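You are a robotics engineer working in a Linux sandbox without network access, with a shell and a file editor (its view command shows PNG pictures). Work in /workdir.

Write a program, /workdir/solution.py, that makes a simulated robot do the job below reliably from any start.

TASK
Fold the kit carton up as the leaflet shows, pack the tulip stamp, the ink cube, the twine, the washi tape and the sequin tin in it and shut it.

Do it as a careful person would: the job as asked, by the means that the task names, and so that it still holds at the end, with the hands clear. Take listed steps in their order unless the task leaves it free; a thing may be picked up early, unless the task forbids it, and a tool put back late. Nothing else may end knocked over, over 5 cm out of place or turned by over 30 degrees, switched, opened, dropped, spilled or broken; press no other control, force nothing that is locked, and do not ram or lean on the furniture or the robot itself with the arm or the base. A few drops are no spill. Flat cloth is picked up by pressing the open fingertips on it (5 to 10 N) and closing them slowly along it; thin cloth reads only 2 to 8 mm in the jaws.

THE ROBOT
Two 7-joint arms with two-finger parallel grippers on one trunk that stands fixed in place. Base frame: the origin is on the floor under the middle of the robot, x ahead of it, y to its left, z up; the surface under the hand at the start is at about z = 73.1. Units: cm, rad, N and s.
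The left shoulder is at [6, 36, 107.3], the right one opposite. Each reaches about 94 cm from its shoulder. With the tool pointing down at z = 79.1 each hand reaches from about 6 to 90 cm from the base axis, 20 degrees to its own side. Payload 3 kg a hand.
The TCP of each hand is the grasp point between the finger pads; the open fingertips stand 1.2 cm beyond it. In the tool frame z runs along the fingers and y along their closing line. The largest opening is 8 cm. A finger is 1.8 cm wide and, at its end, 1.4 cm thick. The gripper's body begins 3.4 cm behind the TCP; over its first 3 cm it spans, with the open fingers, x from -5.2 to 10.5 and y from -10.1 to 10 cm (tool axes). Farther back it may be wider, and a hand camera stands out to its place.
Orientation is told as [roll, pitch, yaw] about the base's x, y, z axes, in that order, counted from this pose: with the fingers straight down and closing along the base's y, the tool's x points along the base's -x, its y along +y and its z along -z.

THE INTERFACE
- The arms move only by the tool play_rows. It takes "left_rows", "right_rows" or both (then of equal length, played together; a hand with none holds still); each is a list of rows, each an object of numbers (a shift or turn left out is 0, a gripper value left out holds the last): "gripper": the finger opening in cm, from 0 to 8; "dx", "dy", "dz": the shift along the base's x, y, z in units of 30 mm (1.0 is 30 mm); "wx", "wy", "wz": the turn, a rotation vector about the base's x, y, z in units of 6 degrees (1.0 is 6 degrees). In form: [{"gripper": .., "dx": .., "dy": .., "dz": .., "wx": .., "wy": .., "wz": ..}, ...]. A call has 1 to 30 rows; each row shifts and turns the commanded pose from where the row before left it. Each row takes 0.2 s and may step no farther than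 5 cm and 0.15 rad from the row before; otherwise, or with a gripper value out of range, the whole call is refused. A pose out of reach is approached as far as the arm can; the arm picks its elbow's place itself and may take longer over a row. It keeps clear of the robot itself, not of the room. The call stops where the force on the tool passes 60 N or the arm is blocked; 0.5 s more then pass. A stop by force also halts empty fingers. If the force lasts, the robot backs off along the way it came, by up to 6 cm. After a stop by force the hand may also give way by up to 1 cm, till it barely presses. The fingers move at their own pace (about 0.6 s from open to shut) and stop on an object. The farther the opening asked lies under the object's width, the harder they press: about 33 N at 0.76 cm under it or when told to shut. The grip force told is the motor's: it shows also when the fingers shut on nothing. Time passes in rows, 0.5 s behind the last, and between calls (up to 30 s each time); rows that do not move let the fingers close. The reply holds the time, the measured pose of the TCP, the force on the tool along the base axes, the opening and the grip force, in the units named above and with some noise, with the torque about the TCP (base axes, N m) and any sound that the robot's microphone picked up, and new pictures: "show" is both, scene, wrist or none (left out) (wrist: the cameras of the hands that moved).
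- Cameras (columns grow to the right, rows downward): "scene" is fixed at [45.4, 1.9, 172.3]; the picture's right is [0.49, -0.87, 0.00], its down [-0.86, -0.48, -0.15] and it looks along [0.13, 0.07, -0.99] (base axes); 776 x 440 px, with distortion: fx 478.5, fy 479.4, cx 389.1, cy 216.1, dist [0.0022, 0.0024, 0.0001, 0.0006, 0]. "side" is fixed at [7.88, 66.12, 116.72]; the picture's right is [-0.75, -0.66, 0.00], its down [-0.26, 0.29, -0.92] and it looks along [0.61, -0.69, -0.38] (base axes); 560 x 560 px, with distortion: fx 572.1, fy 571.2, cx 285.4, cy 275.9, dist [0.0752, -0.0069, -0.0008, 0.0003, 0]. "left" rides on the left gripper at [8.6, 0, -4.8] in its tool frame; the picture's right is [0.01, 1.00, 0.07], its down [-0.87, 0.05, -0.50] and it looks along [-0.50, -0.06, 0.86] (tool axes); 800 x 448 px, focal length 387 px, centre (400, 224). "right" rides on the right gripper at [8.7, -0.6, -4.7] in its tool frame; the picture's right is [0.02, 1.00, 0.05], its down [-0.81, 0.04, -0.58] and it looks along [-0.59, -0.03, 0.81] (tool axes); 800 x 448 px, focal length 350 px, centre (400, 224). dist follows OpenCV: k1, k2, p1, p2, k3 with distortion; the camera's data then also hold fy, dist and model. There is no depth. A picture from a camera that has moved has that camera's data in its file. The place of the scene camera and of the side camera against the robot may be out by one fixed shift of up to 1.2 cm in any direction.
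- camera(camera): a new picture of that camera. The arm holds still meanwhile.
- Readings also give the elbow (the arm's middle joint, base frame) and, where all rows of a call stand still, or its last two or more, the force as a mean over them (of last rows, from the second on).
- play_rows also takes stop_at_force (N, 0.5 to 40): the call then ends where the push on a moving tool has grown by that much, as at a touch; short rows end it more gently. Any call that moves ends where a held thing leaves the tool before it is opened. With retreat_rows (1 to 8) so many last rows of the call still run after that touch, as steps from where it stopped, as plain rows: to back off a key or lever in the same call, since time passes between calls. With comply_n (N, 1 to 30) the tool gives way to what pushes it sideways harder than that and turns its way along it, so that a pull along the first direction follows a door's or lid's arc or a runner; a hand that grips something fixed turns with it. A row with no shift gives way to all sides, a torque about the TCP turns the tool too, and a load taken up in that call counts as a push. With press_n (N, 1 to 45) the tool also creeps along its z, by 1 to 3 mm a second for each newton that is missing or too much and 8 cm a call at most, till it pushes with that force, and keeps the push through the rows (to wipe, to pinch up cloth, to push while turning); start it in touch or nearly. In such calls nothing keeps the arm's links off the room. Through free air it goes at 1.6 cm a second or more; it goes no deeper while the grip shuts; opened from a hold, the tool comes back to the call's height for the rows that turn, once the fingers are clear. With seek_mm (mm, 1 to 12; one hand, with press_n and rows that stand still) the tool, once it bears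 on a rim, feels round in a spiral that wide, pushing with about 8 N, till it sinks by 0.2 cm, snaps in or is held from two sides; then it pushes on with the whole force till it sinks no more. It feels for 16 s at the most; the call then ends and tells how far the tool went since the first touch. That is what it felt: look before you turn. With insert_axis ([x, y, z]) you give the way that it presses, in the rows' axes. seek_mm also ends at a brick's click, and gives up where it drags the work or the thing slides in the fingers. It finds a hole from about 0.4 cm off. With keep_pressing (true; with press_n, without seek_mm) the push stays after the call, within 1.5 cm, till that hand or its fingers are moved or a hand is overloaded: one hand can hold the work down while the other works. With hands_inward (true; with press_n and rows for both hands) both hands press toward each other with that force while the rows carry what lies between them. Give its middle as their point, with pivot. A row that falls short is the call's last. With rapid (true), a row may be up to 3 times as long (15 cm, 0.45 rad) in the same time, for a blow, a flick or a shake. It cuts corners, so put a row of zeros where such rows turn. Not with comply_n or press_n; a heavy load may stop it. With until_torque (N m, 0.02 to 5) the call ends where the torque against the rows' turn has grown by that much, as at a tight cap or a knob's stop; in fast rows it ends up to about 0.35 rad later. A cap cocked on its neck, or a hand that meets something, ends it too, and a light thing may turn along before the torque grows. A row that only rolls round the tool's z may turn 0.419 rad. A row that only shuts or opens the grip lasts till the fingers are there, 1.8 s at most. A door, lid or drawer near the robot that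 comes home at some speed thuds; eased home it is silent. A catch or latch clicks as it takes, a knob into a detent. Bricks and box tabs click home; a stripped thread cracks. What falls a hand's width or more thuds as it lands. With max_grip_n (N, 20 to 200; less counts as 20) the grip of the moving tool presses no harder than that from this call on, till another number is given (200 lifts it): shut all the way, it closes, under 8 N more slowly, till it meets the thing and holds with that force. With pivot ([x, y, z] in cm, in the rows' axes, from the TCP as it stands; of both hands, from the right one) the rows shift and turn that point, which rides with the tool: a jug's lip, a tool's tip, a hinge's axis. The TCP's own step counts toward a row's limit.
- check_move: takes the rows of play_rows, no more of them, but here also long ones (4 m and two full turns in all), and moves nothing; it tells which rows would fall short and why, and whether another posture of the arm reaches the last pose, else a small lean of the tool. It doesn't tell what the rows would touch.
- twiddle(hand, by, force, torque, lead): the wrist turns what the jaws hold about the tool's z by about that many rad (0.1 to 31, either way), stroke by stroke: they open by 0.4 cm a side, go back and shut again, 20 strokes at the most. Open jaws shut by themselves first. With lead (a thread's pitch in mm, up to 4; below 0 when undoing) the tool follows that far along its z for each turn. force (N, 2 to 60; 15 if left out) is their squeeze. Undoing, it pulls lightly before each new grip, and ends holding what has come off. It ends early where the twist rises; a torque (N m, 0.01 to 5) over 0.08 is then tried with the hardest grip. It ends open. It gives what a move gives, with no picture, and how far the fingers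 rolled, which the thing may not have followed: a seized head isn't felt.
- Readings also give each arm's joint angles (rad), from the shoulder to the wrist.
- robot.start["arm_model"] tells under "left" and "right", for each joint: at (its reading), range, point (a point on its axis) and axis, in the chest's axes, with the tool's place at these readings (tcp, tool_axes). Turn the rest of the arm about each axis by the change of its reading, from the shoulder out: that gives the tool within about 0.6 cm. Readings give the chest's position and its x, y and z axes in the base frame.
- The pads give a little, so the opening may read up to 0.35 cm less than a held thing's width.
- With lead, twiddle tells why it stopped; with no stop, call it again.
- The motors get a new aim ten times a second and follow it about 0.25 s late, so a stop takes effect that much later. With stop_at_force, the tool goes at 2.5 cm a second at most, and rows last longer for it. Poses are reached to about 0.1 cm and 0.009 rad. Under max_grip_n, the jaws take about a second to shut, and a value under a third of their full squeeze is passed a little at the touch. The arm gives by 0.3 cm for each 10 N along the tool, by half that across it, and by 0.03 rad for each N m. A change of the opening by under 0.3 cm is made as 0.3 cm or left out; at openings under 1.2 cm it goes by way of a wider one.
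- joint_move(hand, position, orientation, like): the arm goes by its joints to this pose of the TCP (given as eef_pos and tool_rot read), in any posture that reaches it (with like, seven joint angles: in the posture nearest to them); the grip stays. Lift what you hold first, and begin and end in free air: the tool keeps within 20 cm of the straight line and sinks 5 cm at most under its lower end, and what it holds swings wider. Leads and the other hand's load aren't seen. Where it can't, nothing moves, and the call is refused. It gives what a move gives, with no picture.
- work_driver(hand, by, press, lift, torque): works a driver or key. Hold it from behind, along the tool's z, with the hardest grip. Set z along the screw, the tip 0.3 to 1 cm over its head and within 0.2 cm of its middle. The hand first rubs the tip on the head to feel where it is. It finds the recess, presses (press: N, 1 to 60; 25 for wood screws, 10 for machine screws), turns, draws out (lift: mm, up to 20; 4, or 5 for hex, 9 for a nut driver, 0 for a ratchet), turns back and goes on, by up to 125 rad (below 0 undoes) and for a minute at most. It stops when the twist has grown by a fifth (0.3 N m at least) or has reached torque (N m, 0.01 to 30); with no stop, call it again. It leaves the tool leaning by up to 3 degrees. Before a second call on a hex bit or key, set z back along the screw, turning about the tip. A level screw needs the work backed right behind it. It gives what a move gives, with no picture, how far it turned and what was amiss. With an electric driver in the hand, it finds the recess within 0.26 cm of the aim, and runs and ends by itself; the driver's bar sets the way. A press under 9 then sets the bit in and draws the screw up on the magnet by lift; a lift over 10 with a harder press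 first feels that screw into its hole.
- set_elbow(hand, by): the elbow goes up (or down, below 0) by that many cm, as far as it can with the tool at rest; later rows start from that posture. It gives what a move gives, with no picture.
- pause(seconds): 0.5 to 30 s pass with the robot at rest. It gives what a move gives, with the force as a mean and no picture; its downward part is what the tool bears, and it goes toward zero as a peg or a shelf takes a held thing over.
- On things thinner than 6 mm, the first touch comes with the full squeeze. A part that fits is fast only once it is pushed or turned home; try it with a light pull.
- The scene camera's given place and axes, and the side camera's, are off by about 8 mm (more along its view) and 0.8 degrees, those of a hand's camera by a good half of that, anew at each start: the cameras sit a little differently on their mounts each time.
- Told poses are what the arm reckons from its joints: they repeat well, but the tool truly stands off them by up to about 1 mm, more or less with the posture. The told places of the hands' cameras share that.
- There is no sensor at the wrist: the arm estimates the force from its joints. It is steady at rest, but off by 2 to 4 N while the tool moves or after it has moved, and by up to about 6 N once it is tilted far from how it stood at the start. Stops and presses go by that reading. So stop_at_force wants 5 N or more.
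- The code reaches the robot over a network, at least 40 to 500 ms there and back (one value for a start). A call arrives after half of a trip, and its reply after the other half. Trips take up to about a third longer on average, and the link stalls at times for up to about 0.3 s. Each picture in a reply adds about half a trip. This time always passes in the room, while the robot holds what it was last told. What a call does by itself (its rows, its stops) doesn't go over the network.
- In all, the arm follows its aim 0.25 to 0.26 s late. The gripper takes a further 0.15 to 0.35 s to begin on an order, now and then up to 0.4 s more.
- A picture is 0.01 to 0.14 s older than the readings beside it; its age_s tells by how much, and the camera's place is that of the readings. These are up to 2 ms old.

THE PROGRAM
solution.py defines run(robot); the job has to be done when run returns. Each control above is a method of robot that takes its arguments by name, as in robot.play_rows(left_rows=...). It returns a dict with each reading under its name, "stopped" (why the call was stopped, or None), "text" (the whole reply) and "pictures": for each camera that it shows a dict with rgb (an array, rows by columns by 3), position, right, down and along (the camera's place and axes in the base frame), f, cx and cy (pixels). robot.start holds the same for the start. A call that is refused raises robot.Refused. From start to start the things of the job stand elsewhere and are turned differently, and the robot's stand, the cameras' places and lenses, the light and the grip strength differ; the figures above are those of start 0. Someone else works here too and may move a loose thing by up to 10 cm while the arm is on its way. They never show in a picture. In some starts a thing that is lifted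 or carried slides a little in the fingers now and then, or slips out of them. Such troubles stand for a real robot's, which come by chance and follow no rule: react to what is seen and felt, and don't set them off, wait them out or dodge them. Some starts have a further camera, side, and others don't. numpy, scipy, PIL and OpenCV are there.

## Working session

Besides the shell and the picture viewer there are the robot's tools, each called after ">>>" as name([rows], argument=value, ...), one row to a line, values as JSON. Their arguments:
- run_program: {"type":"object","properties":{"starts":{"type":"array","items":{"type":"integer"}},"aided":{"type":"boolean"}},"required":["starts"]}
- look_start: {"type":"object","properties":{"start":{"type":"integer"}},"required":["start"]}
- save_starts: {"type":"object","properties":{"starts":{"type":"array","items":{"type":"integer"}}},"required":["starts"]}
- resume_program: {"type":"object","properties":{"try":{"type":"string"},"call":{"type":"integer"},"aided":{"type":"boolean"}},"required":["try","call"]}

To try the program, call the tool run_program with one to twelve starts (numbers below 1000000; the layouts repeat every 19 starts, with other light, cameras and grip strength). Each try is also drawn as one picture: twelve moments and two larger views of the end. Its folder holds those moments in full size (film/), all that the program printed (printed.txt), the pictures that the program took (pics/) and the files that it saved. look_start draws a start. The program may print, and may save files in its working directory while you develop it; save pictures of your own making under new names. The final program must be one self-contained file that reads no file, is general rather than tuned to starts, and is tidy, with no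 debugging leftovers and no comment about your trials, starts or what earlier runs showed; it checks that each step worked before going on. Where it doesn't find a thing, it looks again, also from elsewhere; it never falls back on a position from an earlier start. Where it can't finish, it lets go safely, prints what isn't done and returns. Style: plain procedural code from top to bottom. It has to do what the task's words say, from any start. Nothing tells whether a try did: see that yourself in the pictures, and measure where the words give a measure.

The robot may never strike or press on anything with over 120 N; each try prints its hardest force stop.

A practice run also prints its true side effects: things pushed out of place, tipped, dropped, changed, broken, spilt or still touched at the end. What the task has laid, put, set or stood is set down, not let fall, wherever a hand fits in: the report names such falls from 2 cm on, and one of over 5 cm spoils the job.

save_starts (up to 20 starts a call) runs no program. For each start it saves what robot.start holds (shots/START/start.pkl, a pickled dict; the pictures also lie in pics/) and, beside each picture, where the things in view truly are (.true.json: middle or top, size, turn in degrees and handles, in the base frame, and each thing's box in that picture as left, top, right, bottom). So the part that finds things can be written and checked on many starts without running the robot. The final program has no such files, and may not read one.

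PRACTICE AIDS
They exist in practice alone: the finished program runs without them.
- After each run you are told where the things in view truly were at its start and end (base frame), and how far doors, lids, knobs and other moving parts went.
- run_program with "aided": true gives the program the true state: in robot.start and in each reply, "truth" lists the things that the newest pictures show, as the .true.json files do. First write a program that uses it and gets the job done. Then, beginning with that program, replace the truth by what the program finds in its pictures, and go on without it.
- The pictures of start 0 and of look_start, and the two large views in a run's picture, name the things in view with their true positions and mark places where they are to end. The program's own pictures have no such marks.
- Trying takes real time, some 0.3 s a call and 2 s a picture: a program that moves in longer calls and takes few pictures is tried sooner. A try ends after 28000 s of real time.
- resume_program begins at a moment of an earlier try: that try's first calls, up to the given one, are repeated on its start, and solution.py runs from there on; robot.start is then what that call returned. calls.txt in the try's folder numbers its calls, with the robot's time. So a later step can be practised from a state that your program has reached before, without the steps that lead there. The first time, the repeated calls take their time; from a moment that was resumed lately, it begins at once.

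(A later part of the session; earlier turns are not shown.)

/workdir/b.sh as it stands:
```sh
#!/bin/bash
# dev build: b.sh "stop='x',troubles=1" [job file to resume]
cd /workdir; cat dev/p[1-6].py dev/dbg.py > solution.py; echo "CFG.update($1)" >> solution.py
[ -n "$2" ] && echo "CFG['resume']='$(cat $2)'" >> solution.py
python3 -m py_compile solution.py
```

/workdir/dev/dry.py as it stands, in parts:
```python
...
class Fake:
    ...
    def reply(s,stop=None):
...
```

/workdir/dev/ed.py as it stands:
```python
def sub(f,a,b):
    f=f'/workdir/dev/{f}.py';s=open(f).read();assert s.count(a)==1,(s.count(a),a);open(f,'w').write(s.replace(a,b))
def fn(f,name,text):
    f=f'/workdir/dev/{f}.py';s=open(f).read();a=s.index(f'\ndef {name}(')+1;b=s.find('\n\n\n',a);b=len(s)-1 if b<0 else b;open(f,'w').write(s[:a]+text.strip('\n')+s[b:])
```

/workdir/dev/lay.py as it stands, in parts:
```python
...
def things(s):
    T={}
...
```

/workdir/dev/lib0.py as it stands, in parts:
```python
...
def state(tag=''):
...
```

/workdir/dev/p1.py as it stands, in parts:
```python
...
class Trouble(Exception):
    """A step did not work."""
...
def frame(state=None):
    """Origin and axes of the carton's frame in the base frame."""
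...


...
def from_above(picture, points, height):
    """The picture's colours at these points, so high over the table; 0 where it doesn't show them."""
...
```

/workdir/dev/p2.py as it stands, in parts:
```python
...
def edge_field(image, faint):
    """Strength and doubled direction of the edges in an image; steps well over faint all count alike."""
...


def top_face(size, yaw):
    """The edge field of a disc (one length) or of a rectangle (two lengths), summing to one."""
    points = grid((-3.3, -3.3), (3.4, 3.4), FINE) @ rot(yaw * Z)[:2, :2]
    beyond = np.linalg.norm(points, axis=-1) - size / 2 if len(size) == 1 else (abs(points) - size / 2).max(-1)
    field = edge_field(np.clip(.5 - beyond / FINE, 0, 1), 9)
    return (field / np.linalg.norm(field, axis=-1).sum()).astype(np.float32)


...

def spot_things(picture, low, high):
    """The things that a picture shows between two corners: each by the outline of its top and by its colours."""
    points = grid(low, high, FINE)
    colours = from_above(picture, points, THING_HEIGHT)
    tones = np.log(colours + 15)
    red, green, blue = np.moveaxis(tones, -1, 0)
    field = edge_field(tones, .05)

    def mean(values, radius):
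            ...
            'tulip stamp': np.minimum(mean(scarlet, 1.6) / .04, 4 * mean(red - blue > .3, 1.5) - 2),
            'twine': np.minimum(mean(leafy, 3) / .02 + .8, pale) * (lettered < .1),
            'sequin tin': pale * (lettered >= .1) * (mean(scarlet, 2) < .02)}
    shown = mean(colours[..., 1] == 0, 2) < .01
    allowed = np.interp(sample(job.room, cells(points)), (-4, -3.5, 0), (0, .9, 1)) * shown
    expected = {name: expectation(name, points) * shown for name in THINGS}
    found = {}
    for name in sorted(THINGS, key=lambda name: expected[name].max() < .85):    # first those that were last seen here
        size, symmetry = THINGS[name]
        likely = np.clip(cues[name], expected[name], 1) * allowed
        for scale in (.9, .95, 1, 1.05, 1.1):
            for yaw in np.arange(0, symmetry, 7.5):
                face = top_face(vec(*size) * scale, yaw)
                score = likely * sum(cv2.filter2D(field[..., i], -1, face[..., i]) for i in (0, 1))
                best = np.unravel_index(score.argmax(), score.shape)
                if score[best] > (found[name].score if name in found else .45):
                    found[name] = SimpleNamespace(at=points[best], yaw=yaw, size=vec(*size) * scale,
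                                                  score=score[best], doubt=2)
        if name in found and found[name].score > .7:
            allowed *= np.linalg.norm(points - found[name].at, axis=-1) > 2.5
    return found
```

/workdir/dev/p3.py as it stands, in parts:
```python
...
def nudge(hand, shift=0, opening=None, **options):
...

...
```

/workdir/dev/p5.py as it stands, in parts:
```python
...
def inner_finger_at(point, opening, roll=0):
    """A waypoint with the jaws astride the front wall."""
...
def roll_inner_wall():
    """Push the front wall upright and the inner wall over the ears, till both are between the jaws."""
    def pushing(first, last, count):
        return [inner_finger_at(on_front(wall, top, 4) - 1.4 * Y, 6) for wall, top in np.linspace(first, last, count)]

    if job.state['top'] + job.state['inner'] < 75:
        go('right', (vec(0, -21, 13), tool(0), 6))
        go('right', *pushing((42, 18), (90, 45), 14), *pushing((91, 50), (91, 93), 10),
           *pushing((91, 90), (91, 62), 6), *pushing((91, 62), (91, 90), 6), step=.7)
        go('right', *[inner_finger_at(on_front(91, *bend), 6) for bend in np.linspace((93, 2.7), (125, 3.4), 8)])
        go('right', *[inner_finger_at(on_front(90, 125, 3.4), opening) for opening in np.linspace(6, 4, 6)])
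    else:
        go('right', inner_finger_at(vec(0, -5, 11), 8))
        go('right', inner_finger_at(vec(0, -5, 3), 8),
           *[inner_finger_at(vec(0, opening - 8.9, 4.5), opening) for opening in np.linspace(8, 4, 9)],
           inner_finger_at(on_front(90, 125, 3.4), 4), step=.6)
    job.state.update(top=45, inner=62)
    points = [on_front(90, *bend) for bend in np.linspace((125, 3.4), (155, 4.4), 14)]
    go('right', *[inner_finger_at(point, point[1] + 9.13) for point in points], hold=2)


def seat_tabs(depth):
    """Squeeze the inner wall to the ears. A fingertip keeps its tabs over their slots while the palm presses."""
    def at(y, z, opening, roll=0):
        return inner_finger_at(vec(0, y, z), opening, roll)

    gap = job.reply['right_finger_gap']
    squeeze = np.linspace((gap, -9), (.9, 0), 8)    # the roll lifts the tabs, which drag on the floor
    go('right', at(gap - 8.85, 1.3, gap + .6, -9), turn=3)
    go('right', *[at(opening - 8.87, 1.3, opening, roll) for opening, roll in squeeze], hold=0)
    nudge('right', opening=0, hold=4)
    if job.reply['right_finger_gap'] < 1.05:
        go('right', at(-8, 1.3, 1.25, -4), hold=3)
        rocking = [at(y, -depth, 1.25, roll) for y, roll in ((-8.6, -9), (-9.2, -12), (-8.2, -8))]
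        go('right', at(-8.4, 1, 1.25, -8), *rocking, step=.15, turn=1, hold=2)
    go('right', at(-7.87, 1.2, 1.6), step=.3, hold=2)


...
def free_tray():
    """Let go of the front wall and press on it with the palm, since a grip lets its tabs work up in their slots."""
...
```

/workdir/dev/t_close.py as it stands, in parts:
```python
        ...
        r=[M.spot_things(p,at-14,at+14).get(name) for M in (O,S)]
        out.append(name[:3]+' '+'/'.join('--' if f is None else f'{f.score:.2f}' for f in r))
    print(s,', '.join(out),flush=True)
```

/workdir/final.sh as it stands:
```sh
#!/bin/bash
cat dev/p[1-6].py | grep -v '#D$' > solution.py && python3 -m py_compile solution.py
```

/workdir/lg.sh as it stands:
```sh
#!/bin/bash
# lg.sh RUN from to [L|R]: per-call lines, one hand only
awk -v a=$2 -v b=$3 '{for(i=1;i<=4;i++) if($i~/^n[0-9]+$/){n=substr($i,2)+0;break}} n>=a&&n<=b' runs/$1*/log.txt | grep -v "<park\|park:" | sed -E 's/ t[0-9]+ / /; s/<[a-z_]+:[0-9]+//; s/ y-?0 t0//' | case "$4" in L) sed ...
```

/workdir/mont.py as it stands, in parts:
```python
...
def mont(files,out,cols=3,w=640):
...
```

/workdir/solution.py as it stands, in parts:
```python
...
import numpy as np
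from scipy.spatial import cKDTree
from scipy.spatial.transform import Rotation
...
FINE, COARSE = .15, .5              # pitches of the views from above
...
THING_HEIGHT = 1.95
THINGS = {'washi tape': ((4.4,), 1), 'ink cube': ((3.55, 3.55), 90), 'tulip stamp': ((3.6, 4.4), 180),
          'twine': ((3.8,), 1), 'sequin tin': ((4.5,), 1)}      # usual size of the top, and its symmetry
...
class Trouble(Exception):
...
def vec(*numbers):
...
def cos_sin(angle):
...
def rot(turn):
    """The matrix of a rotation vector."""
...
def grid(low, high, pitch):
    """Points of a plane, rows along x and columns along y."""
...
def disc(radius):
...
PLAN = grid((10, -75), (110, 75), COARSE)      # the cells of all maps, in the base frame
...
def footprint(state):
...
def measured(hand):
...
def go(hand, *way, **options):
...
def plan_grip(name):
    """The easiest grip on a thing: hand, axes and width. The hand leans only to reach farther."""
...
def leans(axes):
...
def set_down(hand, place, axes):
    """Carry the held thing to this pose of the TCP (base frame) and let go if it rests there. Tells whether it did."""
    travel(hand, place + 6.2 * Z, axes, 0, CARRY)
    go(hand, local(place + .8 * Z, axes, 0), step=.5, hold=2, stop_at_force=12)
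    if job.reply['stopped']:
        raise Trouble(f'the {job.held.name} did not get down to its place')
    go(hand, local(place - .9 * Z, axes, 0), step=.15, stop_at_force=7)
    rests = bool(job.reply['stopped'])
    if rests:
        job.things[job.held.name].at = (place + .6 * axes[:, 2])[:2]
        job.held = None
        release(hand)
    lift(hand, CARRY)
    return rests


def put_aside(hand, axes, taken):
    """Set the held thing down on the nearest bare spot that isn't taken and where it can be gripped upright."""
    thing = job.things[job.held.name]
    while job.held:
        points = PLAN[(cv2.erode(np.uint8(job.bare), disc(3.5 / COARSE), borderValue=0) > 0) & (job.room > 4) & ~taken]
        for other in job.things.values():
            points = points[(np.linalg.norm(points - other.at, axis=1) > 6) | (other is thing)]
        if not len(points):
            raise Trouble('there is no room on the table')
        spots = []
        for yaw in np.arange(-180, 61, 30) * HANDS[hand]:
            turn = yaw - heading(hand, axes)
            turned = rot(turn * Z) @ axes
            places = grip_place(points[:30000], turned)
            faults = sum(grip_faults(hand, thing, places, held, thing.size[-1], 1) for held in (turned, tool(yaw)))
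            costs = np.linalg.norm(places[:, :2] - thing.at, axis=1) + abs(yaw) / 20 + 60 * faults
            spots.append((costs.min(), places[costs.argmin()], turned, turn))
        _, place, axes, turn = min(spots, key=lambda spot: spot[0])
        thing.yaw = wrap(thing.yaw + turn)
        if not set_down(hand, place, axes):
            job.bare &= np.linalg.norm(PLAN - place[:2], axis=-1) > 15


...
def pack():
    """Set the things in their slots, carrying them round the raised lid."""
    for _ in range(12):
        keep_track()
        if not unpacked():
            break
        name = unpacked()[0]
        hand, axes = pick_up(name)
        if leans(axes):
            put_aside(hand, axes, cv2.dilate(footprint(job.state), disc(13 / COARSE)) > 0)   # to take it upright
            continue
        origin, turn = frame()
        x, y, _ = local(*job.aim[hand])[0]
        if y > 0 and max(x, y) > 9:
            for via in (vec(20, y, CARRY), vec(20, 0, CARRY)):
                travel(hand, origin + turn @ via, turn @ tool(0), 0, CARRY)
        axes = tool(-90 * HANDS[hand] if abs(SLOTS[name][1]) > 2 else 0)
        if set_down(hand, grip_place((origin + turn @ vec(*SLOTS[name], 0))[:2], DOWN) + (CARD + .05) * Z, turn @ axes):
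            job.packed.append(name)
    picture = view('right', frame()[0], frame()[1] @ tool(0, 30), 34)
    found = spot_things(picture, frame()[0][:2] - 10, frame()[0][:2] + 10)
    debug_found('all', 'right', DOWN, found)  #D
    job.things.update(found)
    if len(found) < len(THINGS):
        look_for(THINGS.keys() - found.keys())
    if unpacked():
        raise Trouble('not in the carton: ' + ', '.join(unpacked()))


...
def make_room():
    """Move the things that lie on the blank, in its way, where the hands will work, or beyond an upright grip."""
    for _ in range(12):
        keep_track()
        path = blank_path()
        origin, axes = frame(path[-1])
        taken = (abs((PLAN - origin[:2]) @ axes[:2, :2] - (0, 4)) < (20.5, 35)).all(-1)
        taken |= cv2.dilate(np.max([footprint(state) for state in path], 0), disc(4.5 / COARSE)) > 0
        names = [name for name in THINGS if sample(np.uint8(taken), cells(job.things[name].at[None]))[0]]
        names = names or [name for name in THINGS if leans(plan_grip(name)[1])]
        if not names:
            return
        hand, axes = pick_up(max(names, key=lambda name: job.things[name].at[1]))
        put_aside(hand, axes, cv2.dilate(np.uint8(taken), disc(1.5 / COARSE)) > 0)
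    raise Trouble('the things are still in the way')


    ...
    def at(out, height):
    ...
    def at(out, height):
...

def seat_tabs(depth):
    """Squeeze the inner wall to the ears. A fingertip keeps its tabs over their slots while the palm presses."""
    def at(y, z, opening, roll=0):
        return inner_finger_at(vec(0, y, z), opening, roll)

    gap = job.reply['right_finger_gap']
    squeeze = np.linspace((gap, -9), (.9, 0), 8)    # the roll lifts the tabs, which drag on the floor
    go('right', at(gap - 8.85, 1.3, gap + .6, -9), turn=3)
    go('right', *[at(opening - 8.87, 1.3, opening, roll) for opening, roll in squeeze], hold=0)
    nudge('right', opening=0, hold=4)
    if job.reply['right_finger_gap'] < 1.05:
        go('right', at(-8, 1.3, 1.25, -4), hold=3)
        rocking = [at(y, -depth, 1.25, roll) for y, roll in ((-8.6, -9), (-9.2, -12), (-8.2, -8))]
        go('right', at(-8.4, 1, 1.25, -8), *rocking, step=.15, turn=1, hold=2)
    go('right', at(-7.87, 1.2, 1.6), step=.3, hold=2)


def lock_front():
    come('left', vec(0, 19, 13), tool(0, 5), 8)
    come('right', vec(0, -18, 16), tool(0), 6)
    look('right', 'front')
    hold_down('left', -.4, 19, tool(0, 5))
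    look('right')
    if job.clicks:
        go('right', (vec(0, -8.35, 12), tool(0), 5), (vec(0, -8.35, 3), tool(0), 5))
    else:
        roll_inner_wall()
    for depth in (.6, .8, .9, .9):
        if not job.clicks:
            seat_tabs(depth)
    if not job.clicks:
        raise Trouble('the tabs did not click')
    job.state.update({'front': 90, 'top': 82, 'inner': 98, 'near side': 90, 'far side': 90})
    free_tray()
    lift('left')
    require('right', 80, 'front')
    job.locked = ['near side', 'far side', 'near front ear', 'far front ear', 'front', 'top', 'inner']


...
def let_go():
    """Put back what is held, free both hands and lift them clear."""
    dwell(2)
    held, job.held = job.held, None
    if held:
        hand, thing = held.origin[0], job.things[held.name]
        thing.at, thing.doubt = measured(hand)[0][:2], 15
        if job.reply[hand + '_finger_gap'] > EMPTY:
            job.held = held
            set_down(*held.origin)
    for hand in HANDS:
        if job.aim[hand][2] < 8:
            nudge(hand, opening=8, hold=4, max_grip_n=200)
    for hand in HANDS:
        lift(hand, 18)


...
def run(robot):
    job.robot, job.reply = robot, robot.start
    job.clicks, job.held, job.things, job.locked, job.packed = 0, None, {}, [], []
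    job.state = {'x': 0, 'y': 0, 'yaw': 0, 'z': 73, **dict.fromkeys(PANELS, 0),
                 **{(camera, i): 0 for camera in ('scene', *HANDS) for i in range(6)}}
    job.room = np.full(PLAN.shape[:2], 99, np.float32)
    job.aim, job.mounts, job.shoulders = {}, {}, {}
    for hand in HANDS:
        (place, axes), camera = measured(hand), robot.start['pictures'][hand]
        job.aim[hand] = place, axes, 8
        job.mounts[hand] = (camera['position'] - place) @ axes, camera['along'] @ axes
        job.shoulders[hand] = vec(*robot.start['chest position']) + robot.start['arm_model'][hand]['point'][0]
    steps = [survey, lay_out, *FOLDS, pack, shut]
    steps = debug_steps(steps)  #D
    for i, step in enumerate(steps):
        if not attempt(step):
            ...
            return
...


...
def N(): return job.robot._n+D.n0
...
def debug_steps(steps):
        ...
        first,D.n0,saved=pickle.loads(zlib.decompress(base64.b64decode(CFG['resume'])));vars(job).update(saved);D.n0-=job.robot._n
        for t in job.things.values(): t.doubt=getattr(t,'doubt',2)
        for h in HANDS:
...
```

```bash
cd /workdir/dev && python3 - <<'EOF'
from ed import *
sub('p1', "from scipy.spatial import cKDTree", "from scipy.spatial import ConvexHull, cKDTree")
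s=open('p2.py').read()
a=s.index('def top_face('); b=s.index('def spot_things(')
s=s[:a]+'''def outline_field(corners):
    """The edge field of the convex outline round these points, summing to one."""
    sides = ConvexHull(corners).equations
    beyond = (grid((-3.3, -3.3), (3.4, 3.4), FINE) @ sides[:, :2].T + sides[:, 2]).max(-1)
    field = edge_field(np.clip(.5 - beyond / FINE, 0, 1), 9)
    return (field / np.linalg.norm(field, axis=-1).sum()).astype(np.float32)


def shapes(name, picture):
    """How a thing may show in a picture: its size on the table, its yaw, whether it stands, and its outline."""
    size, symmetry = THINGS[name]
    face = vec(*cos_sin(np.arange(0, 360, 5))).T if len(size) == 1 else vec((1, 1), (1, -1), (-1, 1), (-1, -1))
    face = face * size / 2
    for scale in (.9, .95, 1, 1.05, 1.1):
        for yaw in np.arange(0, symmetry, 7.5):
            yield scale * vec(*size), yaw, False, scale * face @ rot(-yaw * Z)[:2, :2]
    if name in job.falls:
        ray = vec(*job.things[name].at, job.state['z'] + THING_HEIGHT) - picture['position']
        for along, up in (face.T, face.T[::-1])[:len(set(size))]:
            body = vec(*[(s * THING_HEIGHT / 2, y, z) for s in (1, -1) for y, z in zip(along, up + up.max())])
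            for scale in (.93, 1, 1.07):
                for yaw in np.arange(0, 180, 7.5):
                    corners = scale * body @ rot(-yaw * Z) - THING_HEIGHT * Z
                    corners = corners - np.outer(corners[:, 2], ray / ray[2])
                    yield scale * vec(THING_HEIGHT, np.ptp(along)), yaw, True, corners[:, :2]


def expectation(name, points):
    """How far a thing's shape alone counts at these points: where it last was or fell, any face may be up."""
    if name not in job.things:
        return 0
    away = {key: np.linalg.norm(points - thing.at, axis=-1) / 2 for key, thing in job.things.items()}
    free = np.all([away[key] > 1 for key in away if key != name and key not in job.falls], 0)
    if name in job.falls:
        away[name] = np.minimum(away[name], np.linalg.norm(points - job.falls[name], axis=-1) / 20)
    return (.88 - .3 * away[name] ** 2) * (away[name] < 1) * free


'''+s[b:]
a=s.index("        size, symmetry = THINGS[name]\n        likely"); b=s.index("        if name in found and found[name].score > .7")
s=s[:a]+'''        likely = np.clip(cues[name], expected[name], 1) * allowed
        for size, yaw, stands, corners in shapes(name, picture):
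            outline = outline_field(corners)
            score = likely * sum(cv2.filter2D(field[..., i], -1, outline[..., i]) for i in (0, 1))
            best = np.unravel_index(score.argmax(), score.shape)
            if score[best] > (found[name].score if name in found else .45):
                found[name] = SimpleNamespace(at=points[best], size=size, yaw=yaw, stands=stands, score=score[best])
'''+s[b:]
open('p2.py','w').write(s)

sub('p4', """        job.things[job.held.name].at = (place + .6 * axes[:, 2])[:2]
        job.held = None
""", """        thing = job.things[job.held.name]
        thing.at = job.falls[job.held.name] = (place + .6 * axes[:, 2])[:2]
        if not thing.stands:
            del job.falls[job.held.name]
        job.held = None
""")
sub('p4', """    thing = job.things[job.held.name]
    while job.held:
""", """    thing = job.things[job.held.name]
    if thing.stands and job.reply[hand + '_finger_gap'] > THING_HEIGHT + .6:
        axes = axes @ rot((-42 if axes[2, 0] > .1 else 42) * Y)     # leaning so far, it settles on its face
    while job.held:
""")
sub('p4', """        if leans(axes):
            put_aside(hand, axes, cv2.dilate(footprint(job.state), disc(13 / COARSE)) > 0)   # to take it upright
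""", """        if leans(axes) or job.things[name].stands:
            put_aside(hand, axes, cv2.dilate(footprint(job.state), disc(13 / COARSE)) > 0)   # for a better grip
""")
sub('p4', """        names = names or [name for name in THINGS if leans(plan_grip(name)[1])]
""", """        names = names or [name for name in THINGS if leans(plan_grip(name)[1]) or job.things[name].stands]
""")
sub('p4', '''"""Move the things that lie on the blank, in its way, where the hands will work, or beyond an upright grip."""''',
 '''"""Move the things that are in the way of the blank or the hands, beyond an upright grip, or on their side."""''')
sub('p6', """        hand, thing = held.origin[0], job.things[held.name]
        thing.at, thing.doubt = measured(hand)[0][:2], 15
""", """        hand = held.origin[0]
        job.things[held.name].at = job.falls[held.name] = measured(hand)[0][:2]
""")
sub('p6', "job.clicks, job.held, job.things, job.locked, job.packed = 0, None, {}, [], []", "job.clicks, job.held, job.things, job.falls, job.locked, job.packed = 0, None, {}, {}, [], []")
sub('dbg', "        for t in job.things.values(): t.doubt=getattr(t,'doubt',2)", "        for t in job.things.values(): t.stands=getattr(t,'stands',False)")

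sub('p5', "def seat_tabs(depth):", "def seat_tabs(depth, rise):")
sub('p5', """    squeeze = np.linspace((gap, -9), (.9, 0), 8)    # the roll lifts the tabs, which drag on the floor
    go('right', at(gap - 8.85, 1.3, gap + .6, -9), turn=3)
    go('right', *[at(opening - 8.87, 1.3, opening, roll) for opening, roll in squeeze], hold=0)
""", """    height = 1.3 + rise * (gap > 1.8)                           # higher, the wall's edge can't catch on the pad
    squeeze = np.linspace((gap, height, -9), (.9, 1.3, 0), 8)   # the roll lifts the tabs, which drag on the floor
    go('right', at(gap - 8.85, height, gap + .6, -9), turn=3)
    go('right', *[at(opening - 8.87, z, opening, roll) for opening, z, roll in squeeze], hold=0)
""")
sub('p5', """    for depth in (.6, .8, .9, .9):
        if not job.clicks:
            seat_tabs(depth)
""", """    for depth, rise in ((.6, 0), (.8, 1), (.9, 0), (.9, 1.3)):
        if not job.clicks:
            seat_tabs(depth, rise)
""")
EOF
cd .. && ./final.sh && grep -n "doubt\|top_face" solution.py; cat > dev/t_stand.py <<'EOF'
import sys,json,cv2,glob,time,numpy as np
sys.path.insert(0,'/workdir')
import solution as S
from types import SimpleNamespace as N
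job=S.job
def load(p):
    d=json.load(open(p+'.json')); d={k:(np.array(v) if isinstance(v,list) else v) for k,v in d.items()}
    d['rgb']=cv2.imread(p+'.png')[...,::-1].copy(); d['name']=p.split('_')[-1]; return d
cases={319:(72.85,'sequin tin',(80.4,-3.1),{'twine':(75.7,-20.3)},['149_scene','151_left','154_right','160_right','179_left','182_right','188_left']),
       321:(73.58,'ink cube',(80,-14),{'washi tape':(81.8,-14.4),'tulip stamp':(78.1,5.5),'twine':(77.9,27.9),'sequin tin':(77,19.8)},['556_scene','558_left','561_right','565_left','568_right','575_right','586_right'])}
for s,(z,name,fall,others,pics) in cases.items():
    job.state={'x':0,'y':0,'yaw':0,'z':z,**dict.fromkeys(S.PANELS,0),**{(c,i):0 for c in ('scene','left','right') for i in range(6)}}
    job.room=np.full(S.PLAN.shape[:2],99,np.float32)
    for n in pics:
        job.things={k:N(at=np.array(v)) for k,v in {**others,name:fall}.items()}; job.falls={name:np.array(fall)}
        t=time.time(); f=S.spot_things(load(f'/workdir/runs/081_start{s}/pics/{n}'),np.array(fall)-20,np.array(fall)+20).get(name)
        print(s,n,f and (f.at.round(1),f.size.round(1),f.yaw,f.stands,round(f.score,2)),round(time.time()-t,1))
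EOF
export OMP_NUM_THREADS=1 OPENBLAS_NUM_THREADS=1; python3 dev/t_stand.py
```

```text
319 149_scene (array([80.6, -0. ]), array([1.8, 4.2]), np.float64(112.5), True, np.float64(0.85)) 2.8
319 151_left (array([81.1, -1.8]), array([1.8, 4.2]), np.float64(105.0), True, np.float64(0.8)) 2.8
319 154_right (array([80. , -1.5]), array([1.8, 4.2]), np.float64(105.0), True, np.float64(0.77)) 2.8
319 160_right (array([79., -2.]), array([1.8, 4.2]), np.float64(135.0), True, np.float64(0.52)) 2.8
319 179_left (array([81.1, -1.8]), array([1.8, 4.2]), np.float64(105.0), True, np.float64(0.78)) 2.8
319 182_right (array([80. , -1.5]), array([1.8, 4.2]), np.float64(105.0), True, np.float64(0.76)) 2.8
319 188_left (array([81.1, -2. ]), array([1.8, 4.2]), np.float64(112.5), True, np.float64(0.68)) 2.8
321 556_scene (array([ 77.4, -21.3]), array([2.1, 3.8]), np.float64(97.5), True, np.float64(0.6)) 2.8
321 558_left (array([ 76.8, -19.9]), array([3.7, 3.7]), np.float64(15.0), False, np.float64(0.64)) 2.8
321 561_right (array([ 77.7, -21. ]), array([2. , 3.6]), np.float64(90.0), True, np.float64(0.59)) 2.9
321 565_left None 2.8
321 568_right None 2.9
321 575_right (array([ 77.7, -21.1]), array([2. , 3.6]), np.float64(97.5), True, np.float64(0.61)) 2.8
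321 586_right None 2.8
```

```bash
cd /workdir && cat > dev/t_stand2.py <<'EOF'
exec(open('/workdir/dev/t_stand.py').read().split('for s,(z,name')[0])
from mont import mont
true={319:(80.1,-1.6),321:(77.5,-20.9)}
ims=[]
for s,(z,name,fall,others,pics) in cases.items():
    job.state={'x':0,'y':0,'yaw':0,'z':z,**dict.fromkeys(S.PANELS,0),**{(c,i):0 for c in ('scene','left','right') for i in range(6)}}
    job.room=np.full(S.PLAN.shape[:2],99,np.float32)
    for n in pics:
        at=np.array(true[s])
        job.things={k:N(at=np.array(v)) for k,v in {**others,name:at}.items()}; job.falls={name:np.array(fall)}
        p=load(f'/workdir/runs/081_start{s}/pics/{n}')
        f=S.spot_things(p,at-8,at+8).get(name)
        print(s,n,f and (f.at.round(1),f.size.round(1),f.yaw,f.stands,round(f.score,2)))
        im=S.from_above(p,S.grid(at-5,at+5,.04),S.THING_HEIGHT)[...,::-1].astype('u1').copy()
        if f:
            for size,yaw,st,c in S.shapes(name,p):
                if st==f.stands and yaw==f.yaw and len(size)==len(f.size) and np.allclose(size,f.size):
                    h=cv2.convexHull((((c+f.at-at+5)/.04)[:,::-1]).astype(np.int32)); cv2.polylines(im,[h],True,(0,255,0),1)
        cv2.putText(im,n+(f' {f.score:.2f}' if f else ''),(3,14),0,.5,(0,255,255)); ims.append(im)
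mont(ims,'/workdir/v/a.png',7,250)
EOF
export OMP_NUM_THREADS=1 OPENBLAS_NUM_THREADS=1; python3 dev/t_stand2.py
```

```text
319 149_scene (array([80.7,  0. ]), array([1.8, 4.2]), np.float64(112.5), True, np.float64(0.84))
319 151_left (array([81. , -1.8]), array([2. , 4.5]), np.float64(105.0), True, np.float64(0.8))
319 154_right (array([80.1, -1.5]), array([1.8, 4.2]), np.float64(112.5), True, np.float64(0.71))
319 160_right (array([78.7, -2.1]), array([1.8, 4.2]), np.float64(112.5), True, np.float64(0.53))
319 179_left (array([81. , -1.8]), array([2. , 4.5]), np.float64(105.0), True, np.float64(0.81))
319 182_right (array([80.1, -1.6]), array([1.8, 4.2]), np.float64(105.0), True, np.float64(0.7))
319 188_left (array([81.3, -1.8]), array([2.1, 4.8]), np.float64(105.0), True, np.float64(0.73))
321 556_scene (array([ 77.5, -21.3]), array([2. , 3.6]), np.float64(97.5), True, np.float64(0.61))
321 558_left (array([ 76.9, -19.9]), array([2.1, 3.8]), np.float64(105.0), True, np.float64(0.66))
321 561_right (array([ 77.6, -21.1]), array([2. , 3.6]), np.float64(97.5), True, np.float64(0.59))
321 565_left None
321 568_right None
321 575_right (array([ 77.6, -21. ]), array([2. , 3.6]), np.float64(97.5), True, np.float64(0.71))
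321 586_right (array([ 77.8, -20.8]), array([2.1, 3.8]), np.float64(97.5), True, np.float64(0.72))
```

View /workdir/v/a.png

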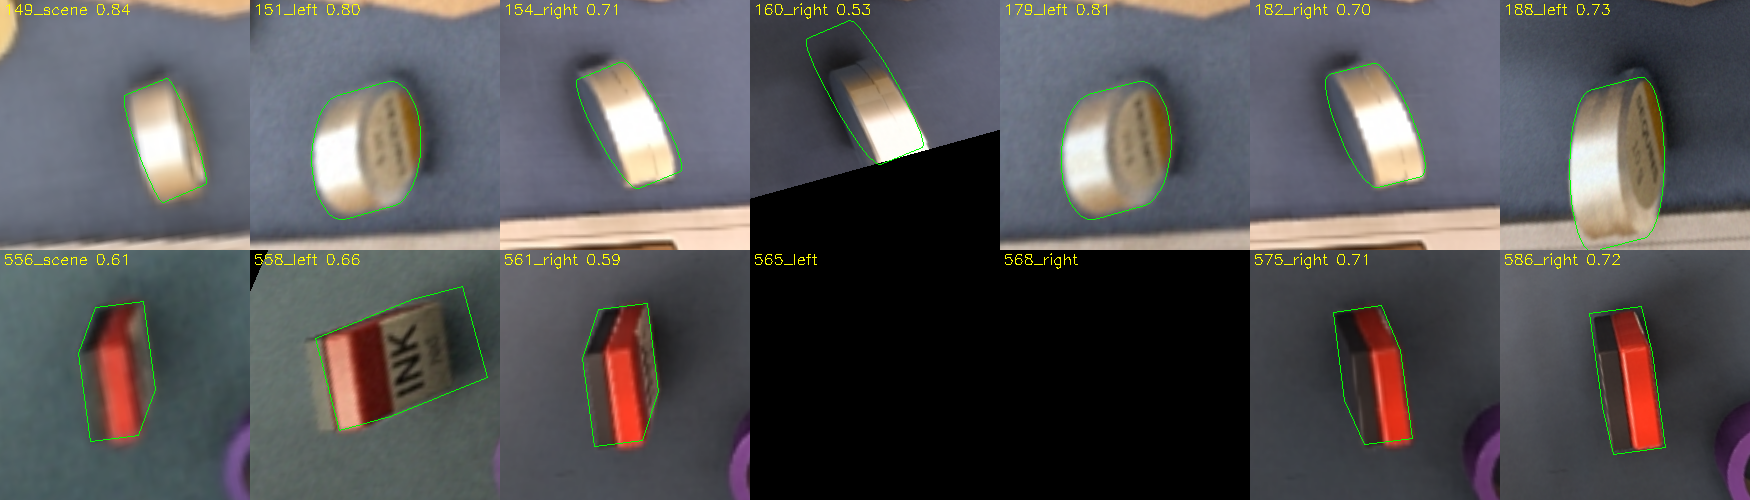

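```bash
cd /workdir && python3 - <<'EOF'
import glob,json,collections,numpy as np
d=collections.defaultdict(list)
for f in glob.glob('shots/*/pics/*scene.true.json')+glob.glob('shots/*/*scene.true.json'):
    j=json.load(open(f)); j=j if isinstance(j,list) else j.get('things',j)
    for t in j:
        if t['name'] in('tulip stamp','ink cube','twine','washi tape','sequin tin'): d[t['name']].append(t['size'])
for k,v in d.items(): v=np.array(v); print(k,len(v),v.min(0),v.max(0))
EOF
cat dev/x1.py; cat x.sh
```

```text
tulip stamp 40 [3.6 4.4 2. ] [3.6 4.4 2. ]
ink cube 40 [3.3 3.3 1.8] [3.8 3.8 2. ]
twine 40 [3.5 3.5 1.9] [4.1 4.1 2.2]
washi tape 40 [4.1 4.1 1.7] [4.7 4.7 1.9]
sequin tin 40 [4.2 4.2 1.7] [4.9 4.9 1.9]
def x(): lock_front()
def lock_front():
    p,a,o=job.aim['left'];job.aim['left']=(p-Z,a,8)
    for depth in (.3, .4, .5, .6, .6):
        if not job.clicks:
            seat_tabs(depth)
    free_tray()
#!/bin/bash
# x.sh experiment.py jobfile : runs x() with the job's saved state
./b.sh "" $2; cat $1 >> solution.py; cat >> solution.py <<'F'
_ds=debug_steps
def debug_steps(steps):
    _ds(steps);job.aim={h:(*measured(h),job.reply[h+'_finger_gap'] if job.reply[h+'_grasp_force']<5 else 0) for h in HANDS};x();raise Halt
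F
python3 -m py_compile solution.py
```

```bash
cd /workdir && cat > dev/x1.py <<'EOF'
def x(): lock_front()
def lock_front():
    p,a,o=job.aim['left'];job.aim['left']=(p-Z,a,8)
    origin,turn=frame();p,a,o=inner_finger_at(vec(0,-7.87,1.2),1.6);job.aim['right']=(origin+turn@p,turn@a,o)
    nudge('right',hold=2)
    for depth,rise in ((.8, 1), (.9, 0), (.9, 1.3)):
        if not job.clicks:
            seat_tabs(depth,rise)
    free_tray()
EOF
./x.sh dev/x1.py runs/083_start317/job06_267.b64
```

```text
(no output)
```

>>> resume_program(try="081_start317", call=282, aided=true)

```text
start 317: the program ran to its end; ended at 802 s after 17 calls; force stops 0; side effects: kit box lid is still touched; picture: runs/084_start317/film.png
truly, at the start (base frame, cm): kit carton middle [57.2, -1.3, 73.4], turned -9.0 degrees; tulip stamp middle [81.4, 0.3, 74.3], turned 153.0 degrees; kit carton inside top [57.3, -1.1, 73.6], turned -9.0 degrees; ink cube middle [78.8, 13.1, 74.2], turned -39.0 degrees; twine middle [71.6, -18.4, 74.3], turned -81.0 degrees; washi tape middle [80.9, -32.5, 74.1], turned 16.0 degrees; sequin tin middle [77.4, -5.0, 74.2], turned -159.0 degrees; kit carton lid middle [60.6, 20.4, 73.4], turned to 0.0 degrees (shut 90.0, open 0.0); kit carton left lid wing middle [51.0, 22.2, 73.4], turned to 0.0 degrees (shut 90.0, open 0.0); kit carton lid flap middle [62.1, 30.5, 73.4], turned to 0.0 degrees (shut 90.0, open 0.0); kit carton right lid wing middle [70.2, 19.3, 73.4], turned to 0.0 degrees (shut 90.0, open 0.0); kit carton back wall middle [58.9, 9.8, 73.4], turned to -0.0 degrees (shut 90.0, open 0.0); kit carton left back ear middle [48.4, 11.4, 73.4], turned to 0.0 degrees (shut 90.0, open 0.0); model window wall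 middle [62.9, -45.0, 79.6], turned -15.0 degrees; kit carton right back ear middle [69.5, 8.2, 73.4], turned to 0.0 degrees (shut 90.0, open 0.0); model tulip middle [51.6, -47.4, 76.9], turned -105.0 degrees
truly, at the end (base frame, cm): kit carton middle [56.4, -6.2, 73.4], turned -3.0 degrees; tulip stamp middle [80.5, 21.3, 74.3], turned 169.0 degrees; kit carton inside top [56.4, -6.1, 73.6], turned -3.0 degrees; ink cube middle [78.8, 13.1, 74.2], turned -39.0 degrees; twine middle [76.9, -18.6, 74.3], turned -96.0 degrees; washi tape middle [80.9, -32.5, 74.1], turned 16.0 degrees; sequin tin middle [76.9, -4.7, 74.2], turned -175.0 degrees; kit carton lid middle [57.4, 15.7, 73.4], turned to 0.2 degrees (shut 90.0, open 0.0); kit carton back wall middle [56.9, 5.0, 73.4], turned to -0.3 degrees (shut 90.0, open 0.0); kit carton left lid wing middle [47.7, 16.4, 73.4], turned to 0.2 degrees (shut 90.0, open 0.0); kit carton inner wall middle [55.9, -16.6, 79.8], turned to 79.6 degrees (shut 90.0, open 0.0); kit carton right lid wing middle [67.1, 15.6, 73.4], turned to 0.2 degrees (shut 90.0, open 0.0); kit carton left back ear middle [51.5, 2.3, 76.0], turned to 90.3 degrees (shut 90.0, open 0.0); kit carton wall top middle [55.9, -18.2, 77.8], turned to 2.9 degrees (shut 90.0, open 0.0); kit carton right back ear middle [62.1, 1.8, 76.0], turned to 90.9 degrees (shut 90.0, open 0.0); kit carton lid flap middle [57.9, 25.9, 73.5], turned to 0.4 degrees (shut 90.0, open 0.0)
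truly, parts that move: kit carton lid turns from 90 (shut) to 0 (open) degrees: 0 at the start, 0 to 10.1 on the way, 0.2 at the end; kit carton left lid wing turns from 90 (shut) to 0 (open) degrees: 0 at the start, 0 to 0.2 on the way, 0.2 at the end; kit carton lid flap turns from 90 (shut) to 0 (open) degrees: 0 at the start, 0 to 0.4 on the way, 0.4 at the end; kit carton right lid wing turns from 90 (shut) to 0 (open) degrees: 0 at the start, 0 to 0.2 on the way, 0.2 at the end; kit carton back wall turns from 90 (shut) to 0 (open) degrees: -0 at the start, -13 to 3.2 on the way, -0.3 at the end; kit carton left back ear turns from 90 (shut) to 0 (open) degrees: 0 at the start, 0 to 90.6 on the way, 90.3 at the end; kit carton right back ear turns from 90 (shut) to 0 (open) degrees: 0 at the start, 0 to 91.2 on the way, 90.9 at the end; kit carton left side turns from 90 (shut) to 0 (open) degrees: 81.5 at the start, 81.5 to 89.4 on the way, 89.4 at the end
```

```bash
cd /workdir; ./lg.sh 084 265 310 R
```

```text
  n268 lock_front:1582 R[-0.04,-7.99,2.49] F[4,21,-0] g3.35 C[0.1,-0.7,0.6] y-1 t3 nfe=90 ffe=90 fro=90 top=13 inn=130 bac=-12 lid=10 tab[-5.41,1.82]
  n269 seat_tabs:1208 R[-0.03,-7.56,3.77] F[1,-2,0] g4.06 C[0.1,-0.8,0.8] y-1 t3 ns=87 top=27 inn=110 bac=2 lid=2 tab[-4.88,2.18]
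  n270 seat_tabs:1209 R[-0.03,-7.98,2.50] F[5,14,-5] g3.39 C[0.1,-0.7,0.5] y-1 t2 top=8 inn=134 bac=-10 lid=8 tab[-5.37,1.92]
  n271 seat_tabs:1210 R[-0.04,-8.00,2.49] F[4,13,-6] g3.35 C[0.1,-0.7,0.5] y-1 t2 tab[-5.40,1.90]
  n272 seat_tabs:1215 R[-0.04,-8.01,2.49] F[7,18,-5] g3.35 C[0.1,-0.7,0.5] y-1 t2 tab[-5.42,1.89]
  n273 seat_tabs:1208 R[-0.03,-7.62,2.75] F[0,-4,0] g4.06 C[0.1,-0.8,0.3] y-1 t1 top=23 inn=112 bac=1 lid=0 tab[-4.74,2.19]
  n274 seat_tabs:1209 R[-0.03,-7.93,2.51] F[4,16,-0] g3.59 C[0.1,-0.7,0.5] y-1 t2 top=5 inn=133 bac=-11 lid=8 tab[-5.19,2.23]
  n275 seat_tabs:1210 R[-0.04,-7.95,2.50] F[6,15,-0] g3.59 C[0.1,-0.7,0.5] y-1 t2 fro=88 tab[-5.22,2.23]
  n276 seat_tabs:1215 R[-0.05,-7.98,2.50] F[4,20,-0] g3.59 C[0.1,-0.7,0.5] y-1 t2 tab[-5.24,2.21]
  n277 seat_tabs:1208 R[-0.06,-7.37,4.13] F[0,-3,0] g4.17 C[0.1,-0.7,0.7] y-1 t4 ns=89 fro=90 top=14 inn=80 bac=3 lid=0 tab[-3.42,5.55]
  n278 seat_tabs:1209 R[0.00,-9.22,3.00] F[-5,-18,14] g2.96 C[0.2,-0.6,0.1] y-1 t0 ffe=92 fro=70 top=-18 inn=126 bac=-0 tab[-5.63,5.58]
  n279 seat_tabs:1210 R[0.02,-9.21,2.93] F[-5,-18,12] g2.92 C[0.2,-0.6,0.1] y-1 t0 tab[-5.64,5.52]
  n280 seat_tabs:1215 R[0.03,-9.54,2.74] F[-3,-18,10] g2.77 C[0.2,-0.6,0.1] y-1 t0 fro=66 top=-15 inn=129 tab[-6.05,5.34]
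  n281 free_tray:1266 R[0.04,-9.70,2.77] F[0,0,0] g4.95 C[0.2,-0.6,0.1] y-1 t0 fro=57 top=5 inn=106 tab[-6.71,6.07]
  n282 free_tray:1267 R[0.02,-8.88,1.96] F[-9,-15,31] g4.95 C[0.2,-0.6,0.1] y-1 t0 fro=61 top=17 inn=103 tab[-6.13,5.16]
  n283 dwell:464 R[0.05,-8.86,1.96] F[-8,-15,30] g4.95 C[0.2,-0.6,0.1] y-1 t0
  n284 lift:535 R[-0.14,-8.42,16.01] F[-1,1,-2] g4.95 C[0.2,-0.6,0.1] y-1 t0 nbe=90 fbe=91 top=3 inn=80
```

```bash
cd /workdir/dev && python3 - <<'EOF'
from ed import *
sub('p5', "def seat_tabs(depth, rise):", "def seat_tabs(depth):")
sub('p5', """    gap = job.reply['right_finger_gap']
    height = 1.3 + rise * (gap > 1.8)                           # higher, the wall's edge can't catch on the pad
    squeeze = np.linspace((gap, height, -9), (.9, 1.3, 0), 8)   # the roll lifts the tabs, which drag on the floor
    go('right', at(gap - 8.85, height, gap + .6, -9), turn=3)
    go('right', *[at(opening - 8.87, z, opening, roll) for opening, z, roll in squeeze], hold=0)
    nudge('right', opening=0, hold=4)
""", """    def on_face(gap, roll, slack=0):
        return at(gap - 8.87, 1.3 + .6 * max(0, gap - 1.9), gap + slack, roll)     # lower, the wall's edge jams

    gap = job.reply['right_finger_gap']
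    squeeze = np.linspace((gap, -9), (.9, 0), 8)    # the roll lifts the tabs, which drag on the floor
    go('right', on_face(gap, -9, .6), turn=3)
    go('right', *[on_face(*pose) for pose in squeeze], hold=0)
    nudge('right', opening=0, hold=4)
    if job.reply['right_finger_gap'] > 2.4:
        raise Trouble('the inner wall jammed')
""")
sub('p5', """    for depth, rise in ((.6, 0), (.8, 1), (.9, 0), (.9, 1.3)):
        if not job.clicks:
            seat_tabs(depth, rise)
""", """    for depth in (.6, .8, .9, .9):
        if not job.clicks:
            seat_tabs(depth)
""")
sub('p5', "np.linspace((125, 3.4), (155, 4.4), 14)", "np.linspace((125, 3.4), (155, 3.85), 14)")
EOF
cd .. ; for r in runs/078*; do echo $r; grep -E "seat_tabs|roll_inner" $r/log.txt | sed -E 's/ t[0-9]+ / /; s/<[a-z_]+:[0-9]+//; s/ y-?0 t0//; s/ L\[[^]]*\] F\[[^]]*\] g[0-9.-]+//' | sed -n 4,9p | cut -c1-150; done;  ./b.sh "stop='raise_back',troubles=2" runs/082_start317/job06_265.b64
```

```text
runs/078_start201
  n337 roll_inner_wall:1155 R[-0.27,-8.22,4.87] F[0,-1,7] g5.99 C[-0.1,0.1,0.1] nfe=94 ffe=94 inn=66 tab[-3.87,2.55]
  n338 roll_inner_wall:1156 R[-0.28,-7.22,4.77] F[1,-1,3] g3.98 C[-0.1,0.1,0.1] top=65 inn=62 tab[-3.96,2.49]
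  n339 roll_inner_wall:1163 R[-0.33,-7.64,2.69] F[1,1,4] g3.08 C[-0.1,-0.0,0.1] nfe=90 ffe=90 fro=88 top=84 inn=71 tab[-5.86,0.72]
  n340 seat_tabs:1173 R[-0.36,-7.47,2.88] F[0,3,2] g3.7 C[-0.1,-0.0,0.1] inn=68 tab[-5.67,0.83]
  n341 seat_tabs:1174 R[-0.24,-8.32,2.89] F[0,5,6] g0.95 C[-0.1,0.1,0.1] fro=90 top=72 inn=108 tab[-8.06,0.29]
  n342 seat_tabs:1175 R[-0.22,-8.33,2.88] F[-1,6,10] g0.92 C[-0.1,-0.0,0.1] tab[-8.07,0.29]
runs/078_start215
  n333 roll_inner_wall:1155 R[-0.05,-8.04,4.83] F[-1,-1,8] g6.01 C[0.2,0.1,0.2] y-1 t0 top=98 inn=22 tab[-3.57,2.47]
  n334 roll_inner_wall:1156 R[0.02,-7.13,4.78] F[-3,-2,6] g3.99 C[0.2,0.1,0.2] y-1 t0 inn=25 tab[-3.65,2.34]
  n335 roll_inner_wall:1163 R[-0.04,-7.51,2.59] F[-2,4,3] g3.17 C[0.2,0.1,0.2] y-1 t0 ns=90 nfe=91 inn=56 tab[-5.75,0.51]
  n336 seat_tabs:1173 R[-0.11,-7.31,2.86] F[-1,1,1] g3.8 C[0.2,0.1,0.2] y-1 t0 inn=54 tab[-5.53,0.69]
  n337 seat_tabs:1174 R[-0.06,-8.31,2.74] F[-2,5,6] g0.96 C[0.2,0.1,0.2] y-1 t0 top=80 inn=100 tab[-8.07,0.20]heard: click, click
  n338 seat_tabs:1175 R[-0.06,-8.32,2.73] F[-0,7,5] g0.92 C[0.2,0.1,0.2] y-1 t0 tab[-8.07,0.20]
runs/078_start217
  n278 roll_inner_wall:1155 R[0.04,-8.14,4.83] F[-3,-1,8] g5.98 C[0.1,-0.0,0.1] top=98 inn=22 tab[-3.52,2.52]
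  n279 roll_inner_wall:1156 R[0.09,-7.20,4.77] F[-2,-1,5] g3.96 C[0.1,-0.0,0.1] nfe=90 ffe=90 inn=25 tab[-3.66,2.48]
  n280 roll_inner_wall:1163 R[0.01,-7.52,2.77] F[-0,3,6] g3.08 C[0.1,-0.1,0.1] inn=53 tab[-5.56,0.63]
  n281 seat_tabs:1173 R[0.05,-7.41,2.94] F[-0,3,3] g3.73 C[0.1,-0.1,0.1] tab[-5.45,0.76]
  n282 seat_tabs:1174 R[0.09,-8.26,2.92] F[0,6,11] g1.12 C[0.2,-0.0,0.1] top=70 inn=107 tab[-7.76,0.33]
  n283 seat_tabs:1175 R[0.13,-8.35,2.92] F[-0,4,13] g0.92 C[0.2,-0.0,0.1] inn=110 tab[-8.07,0.31]
runs/078_start219
  n298 roll_inner_wall:1155 R[0.02,-7.98,4.70] F[-0,2,7] g6.0 C[0.1,-0.1,0.1] y-1 t0 nfe=93 ffe=93 top=46 inn=81 tab[-4.03,2.59]
  n299 roll_inner_wall:1156 R[-0.00,-7.20,4.62] F[-2,1,2] g4.03 C[0.2,-0.1,0.2] y-1 t0 nfe=89 ffe=89 fro=88 top=50 tab[-4.32,2.55]
  n300 roll_inner_wall:1163 R[0.02,-7.58,2.51] F[2,4,4] g3.1 C[0.2,-0.2,0.2] y-1 t0 top=53 inn=102 tab[-5.98,1.03]
  n301 seat_tabs:1173 R[-0.01,-7.36,2.74] F[-2,2,1] g3.72 C[0.2,-0.2,0.2] y-1 t0 top=50 inn=100 tab[-5.59,1.33]
  n302 seat_tabs:1174 R[0.08,-8.36,2.52] F[2,5,0] g0.91 C[0.2,-0.1,0.2] y-1 t0 fro=91 top=57 inn=122 tab[-8.04,0.44]
  n303 seat_tabs:1175 R[0.06,-8.38,2.51] F[4,4,1] g0.89 C[0.2,-0.1,0.2] y-1 t0 top=59 inn=120 bac=-2 tab[-8.06,0.42]
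runs/078_start220
  n343 roll_inner_wall:1155 R[0.17,-8.21,4.83] F[-0,-2,5] g5.95 C[0.0,-0.1,0.2] nfe=93 ffe=93 top=92 inn=32 tab[-3.70,2.32]
  n344 roll_inner_wall:1156 R[0.19,-7.32,4.80] F[-1,-2,3] g3.95 C[0.1,-0.1,0.2] nfe=90 ffe=90 fro=88 top=96 inn=28 tab[-3.83,2.38]
  n345 roll_inner_wall:1163 R[0.18,-7.69,2.82] F[0,1,5] g3.08 C[0.1,-0.1,0.2] inn=56 tab[-5.74,0.61]
  n346 seat_tabs:1173 R[0.15,-7.45,2.95] F[-1,0,0] g3.71 C[0.1,-0.1,0.2] inn=54 tab[-5.54,0.73]
  n347 seat_tabs:1174 R[0.22,-8.41,2.86] F[-2,2,6] g0.94 C[0.1,-0.0,0.2] top=71 inn=109 tab[-8.06,0.30]
  n348 seat_tabs:1175 R[0.21,-8.42,2.85] F[-0,2,2] g0.91 C[0.1,-0.0,0.2] tab[-8.07,0.30]
runs/078_start221
  n294 roll_inner_wall:1155 R[-0.06,-7.92,4.81] F[1,-2,5] g5.99 C[-0.0,0.1,0.2] inn=64 tab[-3.76,2.72]
  n295 roll_inner_wall:1156 R[-0.08,-6.94,4.79] F[1,-1,3] g4.05 C[-0.0,0.1,0.2] nfe=93 ffe=93 top=63 inn=61 tab[-3.80,2.69]
  n296 roll_inner_wall:1163 R[-0.02,-7.40,2.75] F[1,-2,5] g2.94 C[-0.0,0.1,0.2] nfe=91 ffe=91 inn=90 tab[-5.77,0.98]
  n297 seat_tabs:1173 R[-0.11,-7.29,2.82] F[-0,1,-1] g3.57 C[-0.0,0.1,0.2] fro=88 tab[-5.68,1.12]
  n298 seat_tabs:1174 R[-0.05,-8.37,2.88] F[-1,-2,7] g0.93 C[-0.0,0.1,0.2] fro=90 top=59 inn=120 tab[-8.01,0.43]
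  n299 seat_tabs:1175 R[-0.04,-8.38,2.87] F[-1,-3,4] g0.89 C[-0.0,0.1,0.2] tab[-8.06,0.42]
```

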